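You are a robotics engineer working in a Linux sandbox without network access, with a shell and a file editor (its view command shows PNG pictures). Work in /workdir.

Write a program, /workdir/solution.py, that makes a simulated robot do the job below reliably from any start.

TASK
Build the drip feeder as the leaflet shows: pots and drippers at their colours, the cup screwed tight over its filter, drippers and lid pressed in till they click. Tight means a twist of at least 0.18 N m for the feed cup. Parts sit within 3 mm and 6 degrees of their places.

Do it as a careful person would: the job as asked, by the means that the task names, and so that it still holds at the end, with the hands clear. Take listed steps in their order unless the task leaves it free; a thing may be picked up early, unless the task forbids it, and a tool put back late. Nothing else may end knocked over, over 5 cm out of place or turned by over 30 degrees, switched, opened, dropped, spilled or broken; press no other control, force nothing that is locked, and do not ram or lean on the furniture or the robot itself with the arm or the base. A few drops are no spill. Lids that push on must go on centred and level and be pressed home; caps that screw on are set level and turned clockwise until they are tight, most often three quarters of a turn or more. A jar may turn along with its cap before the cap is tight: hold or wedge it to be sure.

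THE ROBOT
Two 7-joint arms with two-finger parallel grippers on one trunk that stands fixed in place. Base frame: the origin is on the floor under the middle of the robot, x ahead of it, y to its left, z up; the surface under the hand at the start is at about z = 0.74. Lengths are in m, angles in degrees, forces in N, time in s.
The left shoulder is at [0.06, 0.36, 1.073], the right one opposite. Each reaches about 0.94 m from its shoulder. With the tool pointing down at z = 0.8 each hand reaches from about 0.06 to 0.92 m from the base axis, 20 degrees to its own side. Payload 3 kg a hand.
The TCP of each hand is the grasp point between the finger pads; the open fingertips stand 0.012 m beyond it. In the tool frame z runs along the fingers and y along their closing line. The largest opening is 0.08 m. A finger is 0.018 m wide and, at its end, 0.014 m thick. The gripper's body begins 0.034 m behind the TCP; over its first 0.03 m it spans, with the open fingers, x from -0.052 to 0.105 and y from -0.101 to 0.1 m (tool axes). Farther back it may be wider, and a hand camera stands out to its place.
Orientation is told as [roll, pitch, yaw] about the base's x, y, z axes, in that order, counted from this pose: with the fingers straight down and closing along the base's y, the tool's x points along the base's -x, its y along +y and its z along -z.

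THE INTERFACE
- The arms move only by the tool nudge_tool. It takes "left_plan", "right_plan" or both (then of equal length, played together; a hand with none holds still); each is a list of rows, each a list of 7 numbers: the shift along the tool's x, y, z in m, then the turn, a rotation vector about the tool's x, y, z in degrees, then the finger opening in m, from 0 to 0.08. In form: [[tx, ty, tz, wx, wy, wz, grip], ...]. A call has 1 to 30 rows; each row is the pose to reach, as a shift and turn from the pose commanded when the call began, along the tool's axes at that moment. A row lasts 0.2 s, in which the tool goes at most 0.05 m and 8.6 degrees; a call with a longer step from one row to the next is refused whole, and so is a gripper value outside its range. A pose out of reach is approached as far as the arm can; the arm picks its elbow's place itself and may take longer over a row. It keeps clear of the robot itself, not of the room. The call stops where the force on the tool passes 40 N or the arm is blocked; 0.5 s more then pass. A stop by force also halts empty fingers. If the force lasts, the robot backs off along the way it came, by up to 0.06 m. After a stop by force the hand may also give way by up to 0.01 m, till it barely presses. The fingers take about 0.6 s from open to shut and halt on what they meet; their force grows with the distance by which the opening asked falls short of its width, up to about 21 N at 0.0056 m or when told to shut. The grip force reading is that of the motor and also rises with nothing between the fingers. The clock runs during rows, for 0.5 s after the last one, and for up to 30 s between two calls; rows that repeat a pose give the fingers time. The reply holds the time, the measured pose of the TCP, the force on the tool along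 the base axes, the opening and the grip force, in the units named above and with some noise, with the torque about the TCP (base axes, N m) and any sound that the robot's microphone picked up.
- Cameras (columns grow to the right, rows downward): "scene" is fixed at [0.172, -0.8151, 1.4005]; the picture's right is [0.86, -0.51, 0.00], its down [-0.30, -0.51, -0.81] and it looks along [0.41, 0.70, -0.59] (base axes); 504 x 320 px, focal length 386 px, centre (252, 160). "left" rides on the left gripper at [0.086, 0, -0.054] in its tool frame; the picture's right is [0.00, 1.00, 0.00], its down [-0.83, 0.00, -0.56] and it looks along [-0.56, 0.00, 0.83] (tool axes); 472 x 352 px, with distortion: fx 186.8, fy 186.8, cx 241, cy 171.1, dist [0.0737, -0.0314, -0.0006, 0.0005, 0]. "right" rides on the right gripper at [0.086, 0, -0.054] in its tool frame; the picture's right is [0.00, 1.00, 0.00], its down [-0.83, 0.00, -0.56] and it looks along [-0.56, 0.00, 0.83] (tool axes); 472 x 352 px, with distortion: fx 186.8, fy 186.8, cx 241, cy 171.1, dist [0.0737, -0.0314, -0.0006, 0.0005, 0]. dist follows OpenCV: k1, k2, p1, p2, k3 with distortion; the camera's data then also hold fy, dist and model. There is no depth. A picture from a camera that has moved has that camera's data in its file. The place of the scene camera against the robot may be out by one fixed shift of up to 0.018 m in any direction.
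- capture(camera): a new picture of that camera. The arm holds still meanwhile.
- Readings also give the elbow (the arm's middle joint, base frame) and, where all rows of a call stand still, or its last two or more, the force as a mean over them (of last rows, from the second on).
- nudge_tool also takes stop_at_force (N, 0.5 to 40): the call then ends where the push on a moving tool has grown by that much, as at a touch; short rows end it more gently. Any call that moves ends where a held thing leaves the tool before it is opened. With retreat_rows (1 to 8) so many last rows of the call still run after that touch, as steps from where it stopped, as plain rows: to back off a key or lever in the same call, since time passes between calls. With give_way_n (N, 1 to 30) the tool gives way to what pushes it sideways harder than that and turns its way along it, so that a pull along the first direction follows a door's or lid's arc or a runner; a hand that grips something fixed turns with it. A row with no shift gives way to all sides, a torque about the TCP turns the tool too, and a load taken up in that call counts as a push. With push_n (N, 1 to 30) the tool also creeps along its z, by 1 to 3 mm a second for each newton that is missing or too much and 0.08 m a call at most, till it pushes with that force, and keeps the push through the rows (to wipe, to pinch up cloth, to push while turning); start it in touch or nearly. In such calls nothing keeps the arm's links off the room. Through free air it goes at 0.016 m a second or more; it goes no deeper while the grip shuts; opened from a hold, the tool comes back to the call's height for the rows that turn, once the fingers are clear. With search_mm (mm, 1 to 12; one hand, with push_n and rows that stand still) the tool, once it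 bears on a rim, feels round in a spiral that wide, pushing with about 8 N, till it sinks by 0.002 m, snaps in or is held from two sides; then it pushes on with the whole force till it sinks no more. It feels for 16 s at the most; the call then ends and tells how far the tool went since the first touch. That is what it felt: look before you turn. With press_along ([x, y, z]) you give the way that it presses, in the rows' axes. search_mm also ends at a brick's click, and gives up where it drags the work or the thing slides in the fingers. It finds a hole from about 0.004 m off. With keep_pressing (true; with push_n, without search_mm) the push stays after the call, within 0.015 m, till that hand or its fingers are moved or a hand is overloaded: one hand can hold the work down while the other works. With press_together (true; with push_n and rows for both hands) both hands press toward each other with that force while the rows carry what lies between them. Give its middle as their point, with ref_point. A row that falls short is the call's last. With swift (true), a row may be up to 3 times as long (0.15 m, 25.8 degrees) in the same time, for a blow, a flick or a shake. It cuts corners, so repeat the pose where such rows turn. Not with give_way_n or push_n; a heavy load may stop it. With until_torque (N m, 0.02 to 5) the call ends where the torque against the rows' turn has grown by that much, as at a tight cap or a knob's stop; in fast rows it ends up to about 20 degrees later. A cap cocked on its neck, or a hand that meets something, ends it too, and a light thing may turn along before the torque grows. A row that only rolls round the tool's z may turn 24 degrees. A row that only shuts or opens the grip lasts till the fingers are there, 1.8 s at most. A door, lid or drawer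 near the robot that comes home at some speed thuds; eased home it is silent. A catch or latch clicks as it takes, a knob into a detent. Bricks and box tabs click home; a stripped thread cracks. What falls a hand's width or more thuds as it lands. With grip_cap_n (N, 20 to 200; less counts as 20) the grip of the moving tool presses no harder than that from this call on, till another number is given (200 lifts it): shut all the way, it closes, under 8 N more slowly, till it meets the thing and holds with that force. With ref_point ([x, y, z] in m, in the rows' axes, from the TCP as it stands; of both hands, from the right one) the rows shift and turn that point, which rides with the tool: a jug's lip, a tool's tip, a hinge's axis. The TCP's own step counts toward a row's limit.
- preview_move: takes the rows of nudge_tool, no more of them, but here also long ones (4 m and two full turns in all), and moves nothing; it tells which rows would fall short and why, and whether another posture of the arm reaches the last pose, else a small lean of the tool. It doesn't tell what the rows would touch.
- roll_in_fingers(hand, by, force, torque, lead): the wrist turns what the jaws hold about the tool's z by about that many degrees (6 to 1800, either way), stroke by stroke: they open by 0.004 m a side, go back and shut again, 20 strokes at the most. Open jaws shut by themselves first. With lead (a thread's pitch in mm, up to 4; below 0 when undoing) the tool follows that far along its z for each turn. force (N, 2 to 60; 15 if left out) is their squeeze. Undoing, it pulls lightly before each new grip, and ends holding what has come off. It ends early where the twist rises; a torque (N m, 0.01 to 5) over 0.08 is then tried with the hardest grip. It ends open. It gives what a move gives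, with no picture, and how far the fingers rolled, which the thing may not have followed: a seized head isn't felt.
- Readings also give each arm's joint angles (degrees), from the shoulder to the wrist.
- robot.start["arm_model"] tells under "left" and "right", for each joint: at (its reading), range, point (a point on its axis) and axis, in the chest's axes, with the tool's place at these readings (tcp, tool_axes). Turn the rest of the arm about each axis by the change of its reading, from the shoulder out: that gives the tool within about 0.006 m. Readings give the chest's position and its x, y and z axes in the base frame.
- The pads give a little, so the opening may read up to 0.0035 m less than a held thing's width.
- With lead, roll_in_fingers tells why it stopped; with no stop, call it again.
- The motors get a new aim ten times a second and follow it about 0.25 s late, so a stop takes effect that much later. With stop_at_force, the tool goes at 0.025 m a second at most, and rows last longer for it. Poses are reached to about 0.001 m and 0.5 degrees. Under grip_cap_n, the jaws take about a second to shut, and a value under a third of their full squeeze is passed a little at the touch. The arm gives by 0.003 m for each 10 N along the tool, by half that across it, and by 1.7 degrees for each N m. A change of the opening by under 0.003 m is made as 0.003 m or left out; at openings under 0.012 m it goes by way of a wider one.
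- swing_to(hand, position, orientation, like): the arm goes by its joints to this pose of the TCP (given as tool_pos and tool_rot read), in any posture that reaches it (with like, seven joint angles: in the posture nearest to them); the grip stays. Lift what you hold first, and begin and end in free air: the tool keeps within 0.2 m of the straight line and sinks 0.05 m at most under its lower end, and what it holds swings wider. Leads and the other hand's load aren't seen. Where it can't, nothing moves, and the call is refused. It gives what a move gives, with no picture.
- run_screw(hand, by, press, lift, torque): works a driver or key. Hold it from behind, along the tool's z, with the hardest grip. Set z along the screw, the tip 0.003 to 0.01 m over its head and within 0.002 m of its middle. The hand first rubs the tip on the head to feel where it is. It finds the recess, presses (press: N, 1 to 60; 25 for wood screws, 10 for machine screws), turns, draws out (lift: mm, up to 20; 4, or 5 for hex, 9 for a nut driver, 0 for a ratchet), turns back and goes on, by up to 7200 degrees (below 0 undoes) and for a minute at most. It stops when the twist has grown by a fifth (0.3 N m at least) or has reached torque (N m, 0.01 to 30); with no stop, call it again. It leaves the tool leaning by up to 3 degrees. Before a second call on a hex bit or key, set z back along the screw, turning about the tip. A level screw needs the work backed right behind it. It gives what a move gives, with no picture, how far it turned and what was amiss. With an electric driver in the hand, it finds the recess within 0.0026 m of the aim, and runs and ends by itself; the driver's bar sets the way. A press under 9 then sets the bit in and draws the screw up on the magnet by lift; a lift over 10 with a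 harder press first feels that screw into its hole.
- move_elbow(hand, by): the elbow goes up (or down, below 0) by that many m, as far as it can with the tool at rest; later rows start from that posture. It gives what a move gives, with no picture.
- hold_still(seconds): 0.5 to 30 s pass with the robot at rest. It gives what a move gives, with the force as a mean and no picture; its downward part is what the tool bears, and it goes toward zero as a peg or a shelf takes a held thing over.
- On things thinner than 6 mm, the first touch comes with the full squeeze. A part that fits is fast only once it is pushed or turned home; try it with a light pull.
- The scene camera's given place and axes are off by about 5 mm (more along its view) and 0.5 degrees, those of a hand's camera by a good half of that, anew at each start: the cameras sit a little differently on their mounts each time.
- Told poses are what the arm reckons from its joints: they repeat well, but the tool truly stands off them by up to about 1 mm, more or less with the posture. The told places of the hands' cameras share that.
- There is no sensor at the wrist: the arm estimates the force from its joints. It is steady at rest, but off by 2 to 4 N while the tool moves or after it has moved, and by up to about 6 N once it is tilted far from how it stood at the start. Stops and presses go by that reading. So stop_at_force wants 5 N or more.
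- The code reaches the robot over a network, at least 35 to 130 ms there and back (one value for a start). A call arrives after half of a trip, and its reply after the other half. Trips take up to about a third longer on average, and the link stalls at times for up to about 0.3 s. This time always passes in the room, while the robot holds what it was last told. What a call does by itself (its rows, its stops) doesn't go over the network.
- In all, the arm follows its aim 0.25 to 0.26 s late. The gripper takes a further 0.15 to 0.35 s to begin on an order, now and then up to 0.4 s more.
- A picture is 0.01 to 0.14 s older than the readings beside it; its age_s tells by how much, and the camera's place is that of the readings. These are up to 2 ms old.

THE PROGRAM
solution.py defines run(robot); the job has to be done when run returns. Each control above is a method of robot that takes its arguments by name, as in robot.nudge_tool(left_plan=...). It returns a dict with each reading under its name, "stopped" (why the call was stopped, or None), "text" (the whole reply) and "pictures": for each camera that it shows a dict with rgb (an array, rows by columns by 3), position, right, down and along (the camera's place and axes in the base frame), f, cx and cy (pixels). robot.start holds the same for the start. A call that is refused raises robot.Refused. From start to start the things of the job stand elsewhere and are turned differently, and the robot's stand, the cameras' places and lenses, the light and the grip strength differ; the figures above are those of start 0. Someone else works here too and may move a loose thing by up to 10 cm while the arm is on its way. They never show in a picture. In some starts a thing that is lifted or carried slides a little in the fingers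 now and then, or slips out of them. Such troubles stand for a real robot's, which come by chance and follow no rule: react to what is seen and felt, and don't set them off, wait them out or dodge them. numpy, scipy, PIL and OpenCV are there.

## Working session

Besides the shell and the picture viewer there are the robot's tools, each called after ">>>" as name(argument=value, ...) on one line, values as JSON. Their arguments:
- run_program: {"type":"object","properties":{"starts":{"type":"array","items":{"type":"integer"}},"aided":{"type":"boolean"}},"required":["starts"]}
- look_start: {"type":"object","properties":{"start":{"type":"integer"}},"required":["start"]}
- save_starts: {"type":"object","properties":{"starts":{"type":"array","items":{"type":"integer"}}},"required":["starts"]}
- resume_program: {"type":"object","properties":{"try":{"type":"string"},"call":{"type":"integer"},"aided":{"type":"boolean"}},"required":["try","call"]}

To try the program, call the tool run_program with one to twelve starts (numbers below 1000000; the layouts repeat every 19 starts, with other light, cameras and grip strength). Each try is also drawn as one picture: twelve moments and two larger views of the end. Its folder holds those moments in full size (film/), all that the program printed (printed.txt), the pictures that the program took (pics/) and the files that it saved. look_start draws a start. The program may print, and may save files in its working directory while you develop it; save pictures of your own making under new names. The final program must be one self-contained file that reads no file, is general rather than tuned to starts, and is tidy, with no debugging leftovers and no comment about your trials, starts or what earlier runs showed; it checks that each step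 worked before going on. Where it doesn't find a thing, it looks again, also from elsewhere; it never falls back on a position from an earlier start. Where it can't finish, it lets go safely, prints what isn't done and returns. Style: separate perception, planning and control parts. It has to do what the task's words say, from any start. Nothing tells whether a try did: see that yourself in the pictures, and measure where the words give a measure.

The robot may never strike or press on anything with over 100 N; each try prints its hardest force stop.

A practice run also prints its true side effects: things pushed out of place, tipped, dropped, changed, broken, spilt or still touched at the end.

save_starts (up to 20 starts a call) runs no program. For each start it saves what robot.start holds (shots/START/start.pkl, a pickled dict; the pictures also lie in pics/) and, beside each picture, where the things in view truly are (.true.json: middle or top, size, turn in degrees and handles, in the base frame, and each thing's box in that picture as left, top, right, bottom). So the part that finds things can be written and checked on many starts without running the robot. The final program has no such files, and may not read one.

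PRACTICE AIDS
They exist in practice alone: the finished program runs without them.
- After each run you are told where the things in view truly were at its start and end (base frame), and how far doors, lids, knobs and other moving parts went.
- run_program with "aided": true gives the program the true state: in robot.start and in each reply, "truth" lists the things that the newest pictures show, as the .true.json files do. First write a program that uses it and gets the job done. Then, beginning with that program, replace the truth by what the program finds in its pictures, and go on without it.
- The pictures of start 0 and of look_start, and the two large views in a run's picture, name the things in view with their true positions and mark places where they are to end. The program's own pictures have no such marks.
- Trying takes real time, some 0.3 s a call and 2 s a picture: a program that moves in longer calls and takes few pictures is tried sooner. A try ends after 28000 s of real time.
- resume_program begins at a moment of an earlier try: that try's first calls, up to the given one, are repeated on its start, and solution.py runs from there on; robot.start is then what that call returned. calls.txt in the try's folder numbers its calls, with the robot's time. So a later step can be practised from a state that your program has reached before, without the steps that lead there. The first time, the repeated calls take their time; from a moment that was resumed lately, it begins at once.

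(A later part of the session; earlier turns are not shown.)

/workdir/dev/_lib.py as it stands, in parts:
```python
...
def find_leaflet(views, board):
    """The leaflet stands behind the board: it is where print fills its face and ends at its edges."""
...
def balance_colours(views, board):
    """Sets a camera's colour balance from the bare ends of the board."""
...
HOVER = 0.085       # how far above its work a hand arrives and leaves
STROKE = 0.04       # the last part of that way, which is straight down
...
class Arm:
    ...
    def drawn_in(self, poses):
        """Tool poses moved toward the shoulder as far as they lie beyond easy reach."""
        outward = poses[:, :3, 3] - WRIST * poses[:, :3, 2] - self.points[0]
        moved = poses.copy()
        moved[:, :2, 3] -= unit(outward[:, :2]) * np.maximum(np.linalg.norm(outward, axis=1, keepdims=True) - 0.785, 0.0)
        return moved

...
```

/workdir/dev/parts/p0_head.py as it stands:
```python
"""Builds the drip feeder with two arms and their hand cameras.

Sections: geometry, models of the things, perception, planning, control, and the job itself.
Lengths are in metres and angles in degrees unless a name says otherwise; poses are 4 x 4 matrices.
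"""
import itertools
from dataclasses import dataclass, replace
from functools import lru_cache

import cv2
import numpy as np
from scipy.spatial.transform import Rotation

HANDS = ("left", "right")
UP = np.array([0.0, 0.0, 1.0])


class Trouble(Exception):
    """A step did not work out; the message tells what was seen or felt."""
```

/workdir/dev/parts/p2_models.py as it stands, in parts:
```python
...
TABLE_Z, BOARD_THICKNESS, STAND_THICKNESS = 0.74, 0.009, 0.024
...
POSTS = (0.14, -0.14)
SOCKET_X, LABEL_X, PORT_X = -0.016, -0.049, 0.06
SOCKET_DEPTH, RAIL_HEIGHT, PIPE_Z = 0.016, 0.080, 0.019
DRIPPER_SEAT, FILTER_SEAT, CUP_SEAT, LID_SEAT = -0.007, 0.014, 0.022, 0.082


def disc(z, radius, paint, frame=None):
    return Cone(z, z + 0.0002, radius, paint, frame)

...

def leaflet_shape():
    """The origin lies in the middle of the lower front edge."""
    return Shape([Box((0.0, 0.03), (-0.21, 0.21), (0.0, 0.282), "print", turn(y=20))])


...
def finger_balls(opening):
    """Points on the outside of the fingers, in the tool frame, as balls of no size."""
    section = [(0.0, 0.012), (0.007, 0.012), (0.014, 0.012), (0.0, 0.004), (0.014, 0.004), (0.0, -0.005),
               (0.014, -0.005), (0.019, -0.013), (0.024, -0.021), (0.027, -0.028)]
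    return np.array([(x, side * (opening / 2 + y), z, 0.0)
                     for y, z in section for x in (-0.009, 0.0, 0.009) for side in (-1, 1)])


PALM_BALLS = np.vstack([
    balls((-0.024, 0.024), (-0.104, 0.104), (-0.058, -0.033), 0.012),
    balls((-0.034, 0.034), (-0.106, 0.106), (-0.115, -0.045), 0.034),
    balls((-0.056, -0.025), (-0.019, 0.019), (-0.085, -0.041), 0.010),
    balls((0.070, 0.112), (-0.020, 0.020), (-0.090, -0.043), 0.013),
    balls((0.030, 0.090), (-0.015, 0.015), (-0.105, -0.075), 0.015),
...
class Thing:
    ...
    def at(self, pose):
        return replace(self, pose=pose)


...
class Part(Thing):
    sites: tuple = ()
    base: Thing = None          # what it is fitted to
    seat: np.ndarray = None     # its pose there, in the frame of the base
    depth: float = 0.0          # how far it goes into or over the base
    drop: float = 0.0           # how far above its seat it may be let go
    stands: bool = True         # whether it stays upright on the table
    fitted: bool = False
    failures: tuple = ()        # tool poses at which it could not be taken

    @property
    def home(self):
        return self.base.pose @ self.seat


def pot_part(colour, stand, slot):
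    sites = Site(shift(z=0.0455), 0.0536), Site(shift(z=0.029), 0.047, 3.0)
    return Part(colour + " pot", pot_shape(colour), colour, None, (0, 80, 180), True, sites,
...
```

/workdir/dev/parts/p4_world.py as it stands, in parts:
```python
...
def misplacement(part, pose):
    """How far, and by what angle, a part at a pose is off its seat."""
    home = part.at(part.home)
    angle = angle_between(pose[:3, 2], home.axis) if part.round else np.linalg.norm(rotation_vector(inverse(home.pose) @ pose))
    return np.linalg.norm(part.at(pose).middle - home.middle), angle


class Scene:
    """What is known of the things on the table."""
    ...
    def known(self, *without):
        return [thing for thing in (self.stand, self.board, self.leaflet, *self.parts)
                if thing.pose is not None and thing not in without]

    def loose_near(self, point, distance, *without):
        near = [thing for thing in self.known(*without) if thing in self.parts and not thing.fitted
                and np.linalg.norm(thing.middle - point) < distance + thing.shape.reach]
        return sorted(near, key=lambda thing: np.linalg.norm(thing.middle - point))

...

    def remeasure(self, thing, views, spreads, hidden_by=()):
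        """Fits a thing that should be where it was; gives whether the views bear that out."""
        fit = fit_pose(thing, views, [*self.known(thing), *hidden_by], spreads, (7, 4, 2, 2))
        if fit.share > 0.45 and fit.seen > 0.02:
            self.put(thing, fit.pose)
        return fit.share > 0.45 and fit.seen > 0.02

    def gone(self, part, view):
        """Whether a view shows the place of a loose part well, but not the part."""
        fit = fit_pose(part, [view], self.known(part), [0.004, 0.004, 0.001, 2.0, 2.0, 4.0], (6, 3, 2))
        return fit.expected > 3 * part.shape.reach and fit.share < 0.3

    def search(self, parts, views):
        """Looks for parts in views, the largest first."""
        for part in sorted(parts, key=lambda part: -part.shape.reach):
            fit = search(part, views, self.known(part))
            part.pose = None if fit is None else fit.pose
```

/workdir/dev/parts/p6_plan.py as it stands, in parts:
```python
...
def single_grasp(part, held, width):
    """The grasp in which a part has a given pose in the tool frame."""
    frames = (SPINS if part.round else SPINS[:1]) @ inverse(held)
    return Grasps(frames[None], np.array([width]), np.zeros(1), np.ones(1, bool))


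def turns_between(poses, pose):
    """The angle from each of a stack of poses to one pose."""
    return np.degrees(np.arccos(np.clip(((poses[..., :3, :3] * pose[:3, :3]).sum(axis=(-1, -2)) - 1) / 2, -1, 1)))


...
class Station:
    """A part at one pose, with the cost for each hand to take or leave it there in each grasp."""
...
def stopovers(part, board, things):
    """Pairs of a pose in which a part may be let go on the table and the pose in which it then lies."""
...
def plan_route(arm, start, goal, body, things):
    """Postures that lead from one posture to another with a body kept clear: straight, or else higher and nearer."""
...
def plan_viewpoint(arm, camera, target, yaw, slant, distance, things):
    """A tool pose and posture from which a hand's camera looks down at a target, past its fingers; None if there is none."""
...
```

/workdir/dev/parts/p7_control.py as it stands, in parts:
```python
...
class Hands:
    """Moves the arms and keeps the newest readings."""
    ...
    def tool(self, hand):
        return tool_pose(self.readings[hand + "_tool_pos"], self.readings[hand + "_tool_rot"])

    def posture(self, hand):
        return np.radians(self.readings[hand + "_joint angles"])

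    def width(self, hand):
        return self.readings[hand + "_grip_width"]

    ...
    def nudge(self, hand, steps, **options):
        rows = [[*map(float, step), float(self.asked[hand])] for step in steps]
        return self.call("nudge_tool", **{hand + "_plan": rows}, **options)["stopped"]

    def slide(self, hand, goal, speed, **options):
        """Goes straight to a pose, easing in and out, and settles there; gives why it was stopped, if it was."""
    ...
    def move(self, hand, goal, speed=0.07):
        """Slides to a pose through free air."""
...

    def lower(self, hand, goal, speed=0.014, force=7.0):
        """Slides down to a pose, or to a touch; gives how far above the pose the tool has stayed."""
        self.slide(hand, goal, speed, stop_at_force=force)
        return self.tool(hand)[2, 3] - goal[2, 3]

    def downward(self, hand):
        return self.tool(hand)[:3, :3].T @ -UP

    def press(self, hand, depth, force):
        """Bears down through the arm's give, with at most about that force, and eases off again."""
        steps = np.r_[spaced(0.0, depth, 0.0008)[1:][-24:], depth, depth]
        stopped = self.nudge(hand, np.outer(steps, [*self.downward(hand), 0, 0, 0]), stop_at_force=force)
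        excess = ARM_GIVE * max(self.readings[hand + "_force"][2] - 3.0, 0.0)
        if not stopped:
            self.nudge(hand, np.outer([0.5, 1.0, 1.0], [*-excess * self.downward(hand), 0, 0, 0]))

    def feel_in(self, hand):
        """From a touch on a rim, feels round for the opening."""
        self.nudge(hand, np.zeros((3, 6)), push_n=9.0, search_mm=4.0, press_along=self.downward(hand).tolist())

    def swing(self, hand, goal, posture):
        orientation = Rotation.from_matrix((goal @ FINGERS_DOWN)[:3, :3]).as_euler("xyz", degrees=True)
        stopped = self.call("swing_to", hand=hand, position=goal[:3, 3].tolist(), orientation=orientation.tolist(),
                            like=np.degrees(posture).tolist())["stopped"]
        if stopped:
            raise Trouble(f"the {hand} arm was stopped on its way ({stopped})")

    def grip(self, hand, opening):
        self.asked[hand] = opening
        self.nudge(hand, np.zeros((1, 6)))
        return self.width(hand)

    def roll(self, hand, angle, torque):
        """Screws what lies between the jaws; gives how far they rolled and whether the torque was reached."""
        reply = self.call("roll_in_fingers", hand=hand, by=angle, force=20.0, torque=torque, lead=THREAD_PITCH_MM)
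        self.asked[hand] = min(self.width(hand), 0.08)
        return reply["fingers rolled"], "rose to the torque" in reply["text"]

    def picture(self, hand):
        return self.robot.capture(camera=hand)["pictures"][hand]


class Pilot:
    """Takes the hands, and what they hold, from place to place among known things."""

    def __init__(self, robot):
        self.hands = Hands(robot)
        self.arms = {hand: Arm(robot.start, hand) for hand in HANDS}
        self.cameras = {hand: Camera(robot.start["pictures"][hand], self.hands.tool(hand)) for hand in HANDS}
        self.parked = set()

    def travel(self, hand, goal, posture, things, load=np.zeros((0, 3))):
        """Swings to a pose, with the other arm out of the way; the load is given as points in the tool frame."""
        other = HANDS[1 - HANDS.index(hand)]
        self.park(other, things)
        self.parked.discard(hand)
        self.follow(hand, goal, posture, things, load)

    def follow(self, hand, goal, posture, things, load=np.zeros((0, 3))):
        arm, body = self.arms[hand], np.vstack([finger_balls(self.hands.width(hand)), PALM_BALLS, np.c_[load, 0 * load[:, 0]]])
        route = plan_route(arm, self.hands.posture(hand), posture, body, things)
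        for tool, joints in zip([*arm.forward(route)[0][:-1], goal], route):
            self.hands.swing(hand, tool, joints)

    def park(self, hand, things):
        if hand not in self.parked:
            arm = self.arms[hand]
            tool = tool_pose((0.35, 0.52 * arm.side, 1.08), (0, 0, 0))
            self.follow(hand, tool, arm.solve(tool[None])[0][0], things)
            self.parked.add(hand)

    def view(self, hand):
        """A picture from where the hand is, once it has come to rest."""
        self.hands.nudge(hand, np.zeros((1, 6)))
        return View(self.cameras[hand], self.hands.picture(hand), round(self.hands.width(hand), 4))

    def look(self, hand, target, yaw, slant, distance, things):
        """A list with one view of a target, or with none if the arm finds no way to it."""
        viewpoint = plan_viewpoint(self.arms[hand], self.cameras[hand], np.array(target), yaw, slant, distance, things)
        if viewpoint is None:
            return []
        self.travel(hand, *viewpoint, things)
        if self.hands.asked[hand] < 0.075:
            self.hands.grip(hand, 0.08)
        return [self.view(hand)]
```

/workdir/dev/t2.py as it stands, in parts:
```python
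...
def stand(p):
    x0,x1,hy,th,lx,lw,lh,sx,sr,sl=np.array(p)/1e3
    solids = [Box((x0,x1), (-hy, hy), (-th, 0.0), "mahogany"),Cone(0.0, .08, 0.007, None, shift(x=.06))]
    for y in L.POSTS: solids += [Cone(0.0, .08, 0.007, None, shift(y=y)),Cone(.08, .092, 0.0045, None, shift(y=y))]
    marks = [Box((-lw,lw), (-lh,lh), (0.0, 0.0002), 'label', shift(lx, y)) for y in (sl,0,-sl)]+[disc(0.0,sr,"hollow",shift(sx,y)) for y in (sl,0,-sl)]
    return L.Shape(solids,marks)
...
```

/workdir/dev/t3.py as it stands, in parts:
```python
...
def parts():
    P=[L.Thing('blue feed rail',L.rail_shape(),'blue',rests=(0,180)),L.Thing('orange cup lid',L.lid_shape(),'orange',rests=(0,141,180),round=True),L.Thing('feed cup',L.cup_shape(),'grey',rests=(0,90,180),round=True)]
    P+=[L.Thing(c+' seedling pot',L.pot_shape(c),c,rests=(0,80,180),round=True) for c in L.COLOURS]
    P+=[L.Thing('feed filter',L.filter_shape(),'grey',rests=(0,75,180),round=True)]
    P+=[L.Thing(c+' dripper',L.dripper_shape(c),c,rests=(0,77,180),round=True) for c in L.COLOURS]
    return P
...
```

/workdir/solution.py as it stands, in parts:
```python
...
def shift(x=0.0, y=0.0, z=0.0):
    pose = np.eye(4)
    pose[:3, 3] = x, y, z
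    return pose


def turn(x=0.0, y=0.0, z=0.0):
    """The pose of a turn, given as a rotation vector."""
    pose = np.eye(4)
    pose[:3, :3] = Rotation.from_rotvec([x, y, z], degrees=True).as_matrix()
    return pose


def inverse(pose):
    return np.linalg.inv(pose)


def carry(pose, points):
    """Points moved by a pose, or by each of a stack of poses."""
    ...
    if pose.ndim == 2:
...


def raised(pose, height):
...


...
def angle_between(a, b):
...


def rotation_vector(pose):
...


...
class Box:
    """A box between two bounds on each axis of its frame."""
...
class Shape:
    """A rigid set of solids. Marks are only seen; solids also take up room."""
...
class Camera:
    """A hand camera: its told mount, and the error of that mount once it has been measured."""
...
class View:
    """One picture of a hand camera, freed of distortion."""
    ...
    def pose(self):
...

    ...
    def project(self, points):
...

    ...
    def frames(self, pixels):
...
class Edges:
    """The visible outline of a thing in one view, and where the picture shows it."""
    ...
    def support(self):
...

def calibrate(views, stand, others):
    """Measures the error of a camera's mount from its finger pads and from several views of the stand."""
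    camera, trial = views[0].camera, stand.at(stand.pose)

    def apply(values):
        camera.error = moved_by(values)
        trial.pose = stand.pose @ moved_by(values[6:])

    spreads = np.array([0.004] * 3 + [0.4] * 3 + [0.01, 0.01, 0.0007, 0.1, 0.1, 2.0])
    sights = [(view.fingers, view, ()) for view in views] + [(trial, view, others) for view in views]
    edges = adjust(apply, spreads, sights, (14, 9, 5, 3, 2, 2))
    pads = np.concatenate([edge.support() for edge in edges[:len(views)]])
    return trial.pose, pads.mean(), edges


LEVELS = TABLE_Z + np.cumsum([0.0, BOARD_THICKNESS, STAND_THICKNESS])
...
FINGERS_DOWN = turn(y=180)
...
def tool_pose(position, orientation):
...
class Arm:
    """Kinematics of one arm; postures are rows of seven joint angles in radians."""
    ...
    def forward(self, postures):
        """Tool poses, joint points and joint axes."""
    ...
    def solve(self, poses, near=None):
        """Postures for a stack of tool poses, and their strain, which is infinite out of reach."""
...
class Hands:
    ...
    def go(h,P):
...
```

```bash
cd /workdir; python3 - <<'E'
p='/workdir/dev/parts/p7_control.py'; s=open(p).read()
a=s.index('    def lower(self'); b=s.index('    def feel_in')
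s=s[:a]+'''    def lower(self, hand, goal, speed=0.014, force=7.0):
        """Slides down to a pose, or to a touch that is felt twice; gives how far above the pose the tool has stayed."""
        for _ in range(2):
            stopped = self.slide(hand, goal, speed, stop_at_force=force)
            short = self.tool(hand)[2, 3] - goal[2, 3]
            if not stopped or short < 0.003:
                break
        return short

    def downward(self, hand):
        return self.tool(hand)[:3, :3].T @ -UP

    def press(self, hand, depth, force):
        """Bears slowly down, through the arm's give, with at most about that force, and eases off again."""
        start, down = self.tool(hand)[2, 3], np.r_[self.downward(hand), 0.0, 0.0, 0.0]
        if not self.nudge(hand, np.outer([*np.linspace(0.0, depth, 17)[1:], depth, depth], down), stop_at_force=force):
            given = depth - (start - self.tool(hand)[2, 3])
            self.nudge(hand, np.outer([0.5, 1.0, 1.0], -0.9 * given * down))

'''+s[b:]
open(p,'w').write(s)
p='/workdir/dev/parts/p2_models.py'; s=open(p).read()
s=s.replace("SOCKET_X, LABEL_X, PORT_X = -0.016, -0.049, 0.06","SOCKET_X, LABEL_X, PORT_X, BOARD_X = -0.016, -0.049, 0.06, 0.062")
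s=s.replace('''LID_SEAT = -0.007, 0.014, 0.022, 0.082
''','''LID_SEAT = -0.007, 0.014, 0.022, 0.082
THREAD_START = 0.006                # how far above its seat the cup rests before it is screwed down
THREAD_PITCH_MM = 3.0
FINGERTIP = 0.012                   # how far the fingers reach beyond the TCP
''')
s=s.replace('''def leaflet_shape():
    """The origin lies in the middle of the lower front edge."""
    return Shape([Box((0.0, 0.03), (-0.21, 0.21), (0.0, 0.282), "print", turn(y=20))])''','''def leaflet_shape():
    """With a margin all round; the origin lies in the middle of the lower front edge."""
    return Shape([Box((-0.006, 0.04), (-0.22, 0.22), (0.0, 0.29), "print", turn(y=20))])''')
open(p,'w').write(s)

p='/workdir/dev/parts/p6_plan.py'; s=open(p).read()
s=s.replace('''def turns_between(''','''def from_above(part, height, width):
    """The grasp with the tool straight over a round part, at a height above its foot."""
    return single_grasp(part, inverse(shift(z=height) @ FINGERS_DOWN), width)


def turns_between(''')
open(p,'w').write(s)
E
cat > dev/parts/p8_job.py <<'E'
# ======================================================================================
# The job
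# ======================================================================================

ATTEMPTS = 10           # transfers and retries for one part
CUP_TORQUE = 0.27       # in N m, well over the 0.18 that is asked


class Finder:
    """Takes the cameras round the table to learn where things are."""

    def __init__(self, pilot):
        self.pilot, self.scene = pilot, None

    def find_stand(self):
        for hand, x, y, yaw in (("right", 0.66, -0.08, 10), ("left", 0.68, 0.05, -25), ("right", 0.72, -0.2, 40),
                                ("left", 0.6, 0.25, 0), ("right", 0.6, -0.35, 0)):
            for view in self.pilot.look(hand, (x, y, LEVELS[1]), yaw, 18, 0.40, ()):
                found = find_stand(view)
                if found:
                    self.scene = Scene(*found)
                    self.scene.leaflet = find_leaflet([view], self.scene.board)
                    return
        raise Trouble("the stand was not found")

    def survey(self):
        """Finds the stand, calibrates each hand's camera on it, and finds the parts."""
        self.find_stand()
        scene, views = self.scene, []
        for hand in reversed(HANDS):
            side, own = self.pilot.arms[hand].side, []
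            for x, y, yaw, slant, distance in SURVEY:
                target = carry(scene.stand.pose, (x, side * y, -0.005))
                own += self.pilot.look(hand, target, side * yaw, slant, distance, scene.known())
            balance_colours(own, scene.board)
            scene.stand.pose = calibrate(own, scene.stand, ())[0]
            scene.board.pose = scene.stand.pose @ shift(BOARD_X, 0.0, -STAND_THICKNESS)
            views += own
        scene.leaflet = find_leaflet(views[::2], scene.board)
        scene.search(scene.parts, views)
        for part in scene.parts:
            if part.pose is None:
                self.find(part, 10)

    def find(self, part, looks=33):
        """Looks for a part: round about where it was lost, then all over the table, then from other sides."""
        scene, views, centre = self.scene, [], self.scene.board.middle
        points = [centre + (x, y, 0.0) for y in (-0.5, -0.25, 0.0, 0.25, 0.5) for x in (-0.22, 0.02)]
        stops = []
        if part.lost_at is not None:
            near = np.array([min(part.lost_at[0], centre[0] + 0.1), part.lost_at[1], LEVELS[1]])
            points.sort(key=lambda point: np.linalg.norm(point - near))
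            stops = [(near, yaw) for yaw in (0, 50, -50)]
        stops += [(point, yaw) for yaw in (0, 60, -60) for point in points]
        for number, (point, yaw) in enumerate(stops[:looks]):
            hand = self.pilot.hand if abs(point[1]) < 0.15 else HANDS[int(point[1] < 0)]
            views += self.pilot.look(hand, point, yaw, 18, 0.28, scene.known())
            if number:
                scene.search([part], views[-6:])
            if part.pose is not None:
                return True
        return False

    def recheck(self, part, views):
        """Measures a loose part anew from close by, and sees that its neighbours are still where they were."""
        scene = self.scene
        scene.remeasure(scene.board, views, [0.0015, 0.0015, 0.0002, 0.01, 0.01, 0.1])
        fit = settle(part, views, scene.known(part))
        if fit.share < 0.45:
            part.lose(part.middle)
            raise Trouble("it is no longer where it was")
        part.pose = fit.pose
        for other in scene.loose_near(part.middle, 0.13, part) if len(views) == 1 else ():
            if scene.gone(other, views[0]):
                other.lose(other.middle)
                self.find(other, 6)
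                raise Trouble(f"the {other.name} beside it is no longer where it was")

    def sees_seated(self, part, above=0.0):
        """Whether a part is seen in its seat, from where the hand is or else from two more sides."""
        pilot, scene = self.pilot, self.scene
        views = [pilot.view(pilot.hand)]
        if scene.seated(part, views, above):
            return True
        for yaw in 45, -45:
            views += pilot.look(pilot.hand, part.middle, yaw, 30, 0.2, scene.known())
        scene.remeasure(part.base, views, BASE_SPREADS)
        return scene.seated(part, views, above)


class Handler:
    """Takes parts up and puts them down, with one hand at a time."""

    def __init__(self, pilot, finder):
        self.pilot, self.hands, self.finder, self.scene = pilot, pilot.hands, finder, finder.scene
        self.load, self.held = None, None       # the part in the hand and its pose in the tool frame

    @property
    def tool(self):
        return self.hands.tool(self.pilot.hand)

    def stance(self, part, grasp, drop=0.0, near=None):
        """How the working hand best stands at a part in a given grasp."""
        hand, things = self.pilot.hand, [thing for thing in self.scene.known() if thing.name != part.name]
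        stance = Station({hand: self.pilot.arms[hand]}, part, grasp, things, drop).stance(near=near)
        if not np.isfinite(stance.cost):
            raise Trouble("there is no room for the hand")
        return stance

    def load_stance(self, goal, drop=0.0, near=None):
        grasp = single_grasp(self.load, self.held, self.hands.width(self.pilot.hand))
        return self.stance(self.load.at(goal), grasp, drop, near)

    def go_over(self, stance):
        load = np.zeros((0, 3)) if self.load is None else carry(self.held, self.load.shape.skin)
        self.pilot.travel(stance.hand, stance.hover, stance.posture, self.scene.known(), load)

    def pick(self, part, transfer):
        hands, stance, hand, views = self.hands, transfer.pick, transfer.pick.hand, []
        self.go_over(stance)
        for _ in range(2):
            hands.grip(hand, stance.opening)
            views.append(self.pilot.view(hand))
            self.finder.recheck(part, views)
            stance = self.stance(part, transfer.grasp, near=self.tool)
            if np.linalg.norm((stance.tool - transfer.pick.tool)[:3, 3]) > 0.015:
                raise Trouble("it lies elsewhere than it seemed to")
            self.pilot.poise(stance.tool, STROKE)
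        hands.grip(hand, stance.opening)
        short = hands.lower(hand, stance.tool, 0.02, 8.0)
        width = hands.grip(hand, 0.0) if short < 0.003 else 0.0
        if abs(width - transfer.grasp.widths[0]) > 0.004:
            part.failures += (stance.tool,)
            hands.grip(hand, stance.opening)
            raise Trouble(f"the grasp failed, {1000 * short:.0f} mm short and {1000 * width:.0f} mm wide")
        self.load, self.held = part, inverse(self.tool) @ part.pose
        part.lose(part.middle)
        self.pilot.rise()
        self.held = fit_held(part, self.pilot.view(hand), self.held)

    def let_go(self, opening):
        self.load.pose, self.load = self.tool @ self.held, None
        self.hands.grip(self.pilot.hand, opening)

    def set_down(self, goal):
        """Sets the load down on the table and sees how it has come to lie."""
        part, hand = self.load, self.pilot.hand
        self.go_over(self.load_stance(goal))
        self.held = fit_held(part, self.pilot.view(hand), self.held)
        stance = self.load_stance(goal, near=self.tool)
        self.pilot.poise(stance.tool, STROKE)
        self.pilot.poise(stance.tool, 0.012)
        self.hands.lower(hand, raised(stance.tool, -0.001))
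        self.let_go(stance.opening)
        self.pilot.rise()
        fit = settle(part, [self.pilot.view(hand)], self.scene.known(part))
        part.pose = fit.pose
        if fit.share < 0.6:
            part.lose(part.middle)

    def set_aside(self):
        """Sets the load down at the free place where that is easiest."""
        part, places = self.load.at(self.tool @ self.held), []
        for release, _ in stopovers(part, self.scene.board, self.scene.known()):
            with suppress(Trouble):
                places.append((self.load_stance(release).cost, release))
        if not places:
            raise Trouble("there is no place to set it down")
        self.set_down(min(places, key=lambda place: place[0])[1])

    def align(self, above):
        """Brings the load over its seat, measuring both in the same pictures."""
        part, grasped = self.load, self.held
        self.go_over(self.load_stance(raised(part.home, above), part.drop))
        for _ in range(2):
            view = self.pilot.view(self.pilot.hand)
            self.held = fit_held(part, view, grasped)
            if not self.scene.remeasure(part.base, [view], BASE_SPREADS, [part.at(view.tool @ self.held)]):
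                raise Trouble(f"the {part.base.name} is not seen where it was")
            stance = self.load_stance(raised(part.home, above), part.drop, self.tool)
            self.pilot.poise(stance.tool, min(part.depth + 0.009 - above - stance.rise, STROKE))
        return stance

    def insert(self, above=0.0):
        """Lowers the load into its seat, or to a given height over it; gives the opening with which to let go."""
        hand, stance = self.pilot.hand, self.align(above)
        if self.hands.lower(hand, raised(stance.tool, -0.001)) > 0.0045:
            self.hands.feel_in(hand)
        short = (self.tool - stance.tool)[2, 3]
        if short > 0.0035:
            raise Trouble(f"it stuck {1000 * short:.0f} mm over its seat")
        return stance.opening

    def recover(self, trouble):
        """Brings the hand clear after a trouble."""
        if isinstance(trouble, Slipped) and self.load is not None:
            self.load.lose(self.tool[:3, 3])
            self.load = None
        self.pilot.rise()


class Builder:
    """Builds the feeder step by step, checking each step before the next."""

    def __init__(self, pilot, finder):
        self.pilot, self.hands, self.finder, self.scene = pilot, pilot.hands, finder, finder.scene
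        self.handler = Handler(pilot, finder)

    def build(self):
        for part in self.scene.parts:
            self.fit(part)
            print(f"fitted the {part.name}")

    def fit(self, part):
        handler, setbacks = self.handler, 0
        for _ in range(ATTEMPTS):
            try:
                if handler.load is not None and (setbacks > 1 or handler.load is not part):
                    handler.set_aside()
                setbacks = setbacks if handler.load else 0
                self.advance(part)
            except Trouble as trouble:
                print(f"{part.name}: {trouble}")
                setbacks += 1
                try:
                    handler.recover(trouble)
                except Slipped as slip:
                    handler.recover(slip)
            if part.fitted:
                return
        raise Trouble(f"the {part.name} could not be fitted")

    def advance(self, part):
        """Takes a part one transfer nearer to its seat, and fastens it once it is there."""
        scene, handler = self.scene, self.handler
        above = THREAD_START if part is scene.cup else 0.0
        if handler.load is None:
            if part.pose is None and not self.finder.find(part):
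                raise Trouble("it was not found")
            distance, angle = misplacement(part, part.pose)
            if (distance > 0.004 + above or angle > 7 or part.failures) and not self.fetch(part):
                return
        clicks = self.hands.clicks
        if handler.load is part:
            opening = handler.insert(above)
            if part is scene.lid:
                self.hands.press(self.pilot.hand, 0.008, 25.0)
            handler.let_go(opening)
        if part is scene.cup:
            self.screw(part)
        elif part is scene.lid or part in scene.drippers:
            self.click(part, clicks)
        self.pilot.rise()
        if self.finder.sees_seated(part):
            part.fitted, part.pose = True, part.home
        else:
            part.lose(part.middle)
            raise Trouble("it is not seen in its seat")

    def fetch(self, part):
        """Picks a part up; gives whether it is then held ready for its seat, rather than set down again on the way."""
        scene, arms = self.scene, self.pilot.arms
        taken, transfer = part, plan_transfer(arms, part, scene.board, scene.known(part))
        for other in scene.loose_near(part.middle, 0.14, part):
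            if np.isinf(transfer.cost) and np.isfinite(plan_transfer(arms, part, scene.board, scene.known(part, other)).cost):
                taken, transfer = other, plan_transfer(arms, other, scene.board, scene.known(other), aside=True)
        if np.isinf(transfer.cost):
            part.lose(part.middle)
            raise Trouble("no grasp was found for it")
        self.handler.pick(taken, transfer)
        if not transfer.final:
            self.handler.set_down(transfer.goal)
        return transfer.final

    def click(self, part, clicks):
        """Presses on top of a part with the shut fingers, harder each time, until a click has been heard."""
        pilot, hands, hand = self.pilot, self.hands, self.pilot.hand
        if hands.clicks > clicks:
            return
        pilot.rise()
        part.pose = part.home
        stance = self.handler.stance(part, from_above(part, part.shape.high[2] + FINGERTIP + 0.002, 0.0))
        self.handler.go_over(stance)
        hands.grip(hand, 0.0)
        pilot.poise(stance.tool, STROKE)
        pilot.poise(stance.tool, 0.015)
        for force in 26.0, 33.0:
            if hands.lower(hand, raised(stance.tool, -0.002)) > 0.006:
                part.failures += (stance.tool,)
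                raise Trouble("it stands too high to be pressed")
            hands.press(hand, 0.012, force)
            if hands.clicks > clicks:
                return
        print(f"{part.name}: no click was heard")

    def screw(self, part):
        """Turns the cup clockwise until the twist has risen to the torque."""
        pilot, hands, hand = self.pilot, self.hands, self.pilot.hand
        part.pose = raised(part.home, THREAD_START)
        grasp = from_above(part, part.sites[0].frame[2, 3] + 0.002, part.sites[0].width)
        if np.linalg.norm(self.handler.tool[:3, 3] - carry(part.pose, grasp.frames[0, 0, :3, 3])) > 0.01:
            stance = self.handler.stance(part, grasp)
            self.handler.go_over(stance)
            hands.grip(hand, stance.opening)
            pilot.poise(stance.tool, STROKE)
        pilot.poise(self.handler.stance(part, grasp, near=self.handler.tool).tool, 0.0)
        turned, tight = 0.0, False
        while not tight and turned < 1800:
            rolled, tight = hands.roll(hand, 360, CUP_TORQUE)
            turned += max(rolled, 30.0)
        hands.grip(hand, 0.075)
        part.pose = part.home
        if not tight:
            raise Trouble("it did not become tight")

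    def inspect(self):
        """The parts that are not seen in their seats at the end."""
        scene, views = self.scene, []
        for hand in self.pilot.hand, HANDS[1 - HANDS.index(self.pilot.hand)]:
            for yaw in 0, -40 * self.pilot.arms[hand].side:
                views += self.pilot.look(hand, raised(scene.stand.pose, 0.07)[:3, 3], yaw, 45, 0.25, scene.known())
        scene.remeasure(scene.stand, views, BASE_SPREADS)
        return [part for part in scene.parts if part is not scene.filter and not scene.seated(part, views)]

    def leave(self):
        """Sets down what is still held and takes the hands clear."""
        with suppress(Trouble):
            self.pilot.rise()
            if self.handler.load is not None:
                self.handler.set_aside()
        with suppress(Trouble):
            self.pilot.park(self.pilot.hand, self.scene.known())


def run(robot):
    pilot = Pilot(robot)
    finder = Finder(pilot)
    try:
        finder.survey()
    except Trouble as trouble:
        print(f"nothing is done: {trouble}")
        return
    builder = Builder(pilot, finder)
    try:
        builder.build()
        for part in builder.inspect():
            print(f"the {part.name} is not seen in its seat at the end")
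    except Trouble as trouble:
        print(f"{trouble}; not done: {', '.join(part.name for part in finder.scene.parts if not part.fitted)}")
    builder.leave()
E
python3 - <<'E'
p='/workdir/dev/parts/p7_control.py'; s=open(p).read()
a=s.index('class Pilot'); 
s=s[:a]+'''class Pilot:
    """Takes the hands, and what they hold, from place to place among known things."""

    def __init__(self, robot):
        self.hands = Hands(robot)
        self.arms = {hand: Arm(robot.start, hand) for hand in HANDS}
        self.cameras = {hand: Camera(robot.start["pictures"][hand], self.hands.tool(hand)) for hand in HANDS}
        self.hand, self.parked = "right", set()     # the hand at work, and those that are out of the way
        self.work = None                            # the tool pose that the hand has come down toward

    def travel(self, hand, goal, posture, things, load=np.zeros((0, 3))):
        """Swings to a pose, with the other arm out of the way; the load is given as points in the tool frame."""
        self.rise()
        self.park(HANDS[1 - HANDS.index(hand)], things)
        self.hand = hand
        self.parked.discard(hand)
        self.follow(hand, goal, posture, things, load)

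    def follow(self, hand, goal, posture, things, load=np.zeros((0, 3))):
        arm = self.arms[hand]
        body = np.vstack([finger_balls(self.hands.width(hand)), PALM_BALLS, np.c_[load, np.zeros(len(load))]])
        route = plan_route(arm, self.hands.posture(hand), posture, body, things)
        for tool, joints in zip([*arm.forward(route)[0][:-1], goal], route):
            self.hands.swing(hand, tool, joints)

    def park(self, hand, things):
        if hand not in self.parked:
            arm = self.arms[hand]
            tool = tool_pose((0.35, 0.52 * arm.side, 1.08), (0, 0, 0))
            self.follow(hand, tool, arm.solve(tool[None])[0][0], things)
            self.parked.add(hand)

    def poise(self, work, height):
        """Comes down from hovering to a height over a tool pose."""
        self.work = work
        self.hands.move(self.hand, raised(work, height))

    def rise(self):
        """Goes straight up from the work, if the hand is down at it, and back to hovering."""
        if self.work is not None:
            tool = self.hands.tool(self.hand)
            foot = raised(tool, (self.work - tool)[2, 3])
            if (tool - foot)[2, 3] < STROKE - 0.002:
                self.hands.move(self.hand, raised(foot, STROKE), 0.05)
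            self.hands.move(self.hand, self.arms[self.hand].drawn_in(raised(foot, HOVER)[None])[0])
            self.work = None

    def view(self, hand):
        """A picture from where the hand is, once it has come to rest."""
        self.hands.nudge(hand, np.zeros((1, 6)))
        return View(self.cameras[hand], self.hands.picture(hand), round(self.hands.width(hand), 4))

    def look(self, hand, target, yaw, slant, distance, things):
        """A list with one view of a target, or with none if the arm finds no way to it."""
        viewpoint = plan_viewpoint(self.arms[hand], self.cameras[hand], np.array(target), yaw, slant, distance, things)
        if viewpoint is None:
            return []
        self.travel(hand, *viewpoint, things)
        self.hands.grip(hand, 0.08)
        return [self.view(hand)]


'''
s=s.replace('''        self.asked[hand] = opening
        self.nudge(hand, np.zeros((1, 6)))
''','''        if abs(opening - self.asked[hand]) > 0.001:
            self.asked[hand] = opening
            self.nudge(hand, np.zeros((1, 6)))
''')
open(p,'w').write(s)
p='/workdir/dev/parts/p2_models.py'; s=open(p).read()
s=s.replace('''could not be taken
''','''could not be taken
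    lost_at: np.ndarray = None  # where it was last
''').replace('''        return self.base.pose @ self.seat
''','''        return self.base.pose @ self.seat

    def lose(self, point):
        self.pose, self.lost_at, self.failures = None, point, ()
''')
open(p,'w').write(s)
p='/workdir/dev/parts/p4_world.py'; s=open(p).read()
s='''BASE_SPREADS = 0.003, 0.003, 0.0005, 0.3, 0.3, 0.5      # how far what a part is fitted to may seem to have moved


'''+s.replace('''    def search(self''','''    def seated(self, part, views, above=0.0):
        """Whether the views show a part in its seat."""
        fit = fit_pose(part.at(part.home), views, self.known(part), [0.002, 0.002, 0.002, 2.5, 2.5, 0.5], (7, 4, 2))
        distance, angle = misplacement(part, fit.pose)
        return fit.share > 0.45 and distance < 0.003 and angle < 6

    def search(self''')
open(p,'w').write(s)
p='/workdir/dev/parts/p8_job.py'; s=open(p).read()
s=s.replace('''well over the 0.18 that is asked
''','''well over the 0.18 that is asked
# Looks of each hand: a target in the stand's frame (y toward the hand's own side), yaw, slant and distance.
SURVEY = ((0.02, 0.0, -15, 20, 0.24), (0.04, 0.02, -70, 35, 0.27), (-0.09, 0.27, 0, 15, 0.30),
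          (0.07, 0.27, 0, 22, 0.28), (0.0, 0.36, 70, 25, 0.30))
''').replace(", above=0.0):\n        \"\"\"Whether a part is seen","):\n        \"\"\"Whether a part is seen").replace("scene.seated(part, views, above)","scene.seated(part, views)")
open(p,'w').write(s)
p='/workdir/dev/parts/p4_world.py'; s=open(p).read(); open(p,'w').write(s.replace("views, above=0.0","views"))
p='/workdir/dev/parts/p0_head.py'; s=open(p).read(); open(p,'w').write(s.replace("from dataclasses","from contextlib import suppress\nfrom dataclasses"))
E
cat > dev/dbg.py <<'E'


# ---- dev wrapper: log to log.txt, pictures of fits to fit_*.jpg
import pickle as _pk, time as _t, builtins as _b
_LOG=[]; _S={'n':0,'truth':{},'t0':_t.time(),'clock':0}; _PICS=[]
def _log(*a):
    _LOG.append(f"[{_S['n']} {_S['clock']:.0f}s] "+' '.join(str(x) for x in a)); open('log.txt','a').write(_LOG[-1]+'\n')
def print(*a):
    _log('PRINT',*a)
    if not str(a[0]).startswith('fitted'): _b.print(*a)
def _r(x,k=1e3,d=1): return (np.asarray(x)*k).round(d).tolist()
def _tr(name):
    for n,t in _S['truth'].items():
        if all(w in n for w in name.split()) and (name!='cup' or 'lid' not in n) and 'centre' in t: return t
def _err(p):
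    t=_tr(p.name)
    return '' if t is None or p.pose is None else f"ERR{_r(p.middle-t['centre'])} tilt {angle_between(p.axis,UP):.1f}/{t.get('tilt')}"
_call=Hands.call
def _c(self,name,**a):
    _S['n']+=1
    try: return _call(self,name,**a)
    finally:
        r=self.readings; _S['clock']=r.get('clock',0)
        for t in r.get('truth') or []: _S['truth'][t['name']]=t
        h=a.get('hand') or ('left' if 'left_plan' in a else 'right')
        ex=[l[:200] for l in r.get('text','').split('\n') if not l.startswith(('left','right','chest','clock','stops so'))]
        o={k:v for k,v in a.items() if k in('stop_at_force','push_n','by')}
        if ex or o: _log('   ',name,o,r[h+'_tool_pos'],r[h+'_force'],r[h+'_grip_width'],ex)
Hands.call=_c
_pic=Hands.picture
def _p(self,hand):
    _S['n']+=1; p=_pic(self,hand); return p
Hands.picture=_p
_view=Pilot.view
def _v(self,hand):
    v=_view(self,hand); v.n=_S['n']; v.hand=hand
    if _S['truth']: self.hands.nudge(hand,np.zeros((1,6)))
    _PICS.append(v); return v
Pilot.view=_v
def _draw(tag,things,v,others=()):
    sc=2; im=cv2.resize((255*(v.rgb.clip(0,255)/255)**.75).astype(np.uint8),None,fx=sc,fy=sc,interpolation=cv2.INTER_CUBIC)
    for t in things:
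        try: e=Edges(t,v,[o for o in others if o.name!=t.name],2)
        except Exception: continue
        for a,tr,u in zip(v.project(carry(t.pose,e.points)),e.trust,e.support()):
            cv2.circle(im,tuple(int(c) for c in ((a+.5)*sc-.5).round()),1,(0,255,0) if u>.5 else (255,0,255) if tr>.3 else (0,128,255),-1)
    cv2.imwrite(f"fit_{v.n:03d}_{tag}.jpg",im[:,:,::-1])
_fp=fit_pose; _LAST=[]
def fit_pose(*a,**k):
    f=_fp(*a,**k); _LAST.append(f); del _LAST[:-4]; return f
_fh=fit_held
def fit_held(part,view,held):
    h=_fh(part,view,held); d=h@shift(*part.shape.middle); d0=held@shift(*part.shape.middle)
    _log('  held',part.name,'shares',[round(f.share,2) for f in _LAST[-2:]],'d',_r((d-d0)[:3,3]),_r(rotation_vector(h@inverse(held)),1),_err(part.at(view.tool@h)))
    _draw('held',[part.at(view.tool@h)],view); return h
_rm=Scene.remeasure
def _rem(self,thing,views,spreads,hidden_by=()):
    p0=thing.pose; ok=_rm(self,thing,views,spreads,hidden_by); f=_LAST[-1]
    _log('  remeasure',thing.name,ok,round(f.share,2),round(f.seen,2),_r((f.pose-p0)[:3,3]),_r(rotation_vector(f.pose@inverse(p0)),1),_err(thing) if thing.name not in('board','stand') else _r(thing.pose[:3,3]))
    if thing.name!='board': _draw('base',[thing.at(f.pose),*hidden_by],views[-1],[*self.known(),*hidden_by])
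    return ok
Scene.remeasure=_rem
_se=Scene.seated
def _sea(self,part,views):
    ok=_se(self,part,views); f=_LAST[-1]
    _log('  seated',part.name,ok,round(f.share,2),round(f.seen,2),_r(part.at(f.pose).middle-part.at(part.home).middle),round(misplacement(part,f.pose)[1],1),_err(part.at(part.home)))
    if not ok: _draw('seat'+part.name.replace(' ',''),[part.at(f.pose)],views[0],self.known())
    return ok
Scene.seated=_sea
_st=settle
def settle(thing,views,others,*a):
    f=_st(thing,views,others,*a)
    if not a: _log('  settle',thing.name,round(f.share,2),f.doubt,_r(thing.at(f.pose).middle-thing.middle),_err(thing.at(f.pose))); _draw('part',[thing.at(f.pose)],views[-1],others)
    return f
_sr=search
def search(thing,views,others):
    f=_sr(thing,views,others)
    _log(' search',thing.name,None if f is None else (round(f.share,2),_r(thing.at(f.pose).middle,1,3),round(angle_between(f.pose[:3,2],UP)),_err(thing.at(f.pose))))
    if f is None: _pk.dump(dict(name=thing.name,views=[dict(rgb=v.rgb.clip(0,255).astype(np.uint8),told=v.told,n=v.n,hand=v.hand) for v in views],others=[(o.name,o.pose) for o in others]),open(f"miss_{_S['n']}.pkl",'wb'))
    return f
_pt=plan_transfer
def plan_transfer(arms,part,*a,**k):
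    t0=_t.time(); t=_pt(arms,part,*a,**k)
    _log('PLAN',part.name,'NONE' if np.isinf(t.cost) else f"{t.pick.hand} c{t.cost:.1f} tilt{angle_between(t.pick.tool[:3,2],-UP):.0f} lean{angle_between(t.grasp.frames[0,0,:3,2],-UP):.0f} w{t.grasp.widths[0]*1e3:.0f}/{t.pick.opening*1e3:.0f} final={t.final}",f'{_t.time()-t0:.1f}s'); return t
_cal=calibrate
def calibrate(views,*a):
    r=_cal(views,*a); e=views[0].camera.error; _log('calibrate',_r(e[:3,3]),_r(rotation_vector(e),1,2),round(r[1],2),_r(r[0][:3,3]),_r(views[0].camera.balance,1,2)); return r
_run=run
def run(robot):
    for t in robot.start.get('truth') or []: _S['truth'][t['name']]=t
    try: _run(robot)
    finally: _log('END real',round(_t.time()-_S['t0']))
E
cat > dev/mk.sh <<'E'
#!/bin/bash
cd /workdir; cat dev/parts/p*.py > solution.py; [ "$1" = final ] || cat dev/dbg.py >> solution.py; python3 -m py_compile solution.py
E
chmod +x dev/mk.sh; dev/mk.sh; ls dev/parts
```

```text
p0_head.py
p1_geometry.py
p2_models.py
p3_view.py
p4_fit.py
p4_search.py
p4_world.py
p5_arm.py
p6_plan.py
p7_control.py
p8_job.py
```

>>> run_program(starts=[1], aided=true)

```text
start 1: the program ran to its end; ended at 1009 s after 667 calls; force stops 0; side effects: none; picture: runs/015_start1/film.png
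truly, at the start (base frame, m): red seedling pot middle [0.531, -0.328, 0.787], turned -34.0 degrees; green seedling pot middle [0.56, 0.12, 0.787], turned -90.0 degrees; yellow seedling pot middle [0.528, 0.244, 0.787], turned 144.0 degrees; blue feed rail middle [0.753, -0.1, 0.766], turned -90.0 degrees; feed filter middle [0.624, 0.242, 0.764], turned -36.0 degrees; red dripper middle [0.686, 0.181, 0.757], turned 3.0 degrees; green dripper middle [0.471, -0.414, 0.748], turned 176.0 degrees; yellow dripper middle [0.677, -0.339, 0.757], turned 80.0 degrees; feed cup middle [0.617, -0.451, 0.794], turned -61.0 degrees; orange cup lid middle [0.741, 0.149, 0.763], turned -91.0 degrees; feeder stand middle [0.607, -0.1, 0.807], turned -90.0 degrees; feeder board middle [0.66, -0.1, 0.756], turned -90.0 degrees; muslin middle [0.597, -0.693, 0.757], its own corners [[0.703, -0.629, 0.741], [0.662, -0.735, 0.741], [0.624, -0.835, 0.761], [0.45, -0.622, 0.741]], 38% lying open
truly, at the end (base frame, m): red seedling pot middle [0.583, -0.016, 0.795], turned -144.0 degrees; green seedling pot middle [0.582, -0.1, 0.795], turned -30.0 degrees; yellow seedling pot middle [0.582, -0.185, 0.795], turned -176.0 degrees; blue feed rail middle [0.63, -0.101, 0.87], turned -90.0 degrees; red dripper middle [0.598, -0.016, 0.87], turned -20.0 degrees; green dripper middle [0.597, -0.101, 0.87], turned -147.0 degrees; yellow dripper middle [0.597, -0.186, 0.87], turned -139.0 degrees; feed cup middle [0.656, -0.101, 0.92], turned -39.0 degrees; orange cup lid middle [0.656, -0.101, 0.972], turned -30.0 degrees; muslin middle [0.597, -0.693, 0.757], its own corners [[0.703, -0.629, 0.741], [0.662, -0.735, 0.741], [0.624, -0.835, 0.761], [0.45, -0.622, 0.741]], 38% lying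 open
red pot: it is no longer where it was
rail: it stuck 5 mm over its seat
filter: it stuck 4 mm over its seat
the lid is not seen in its seat at the end
```

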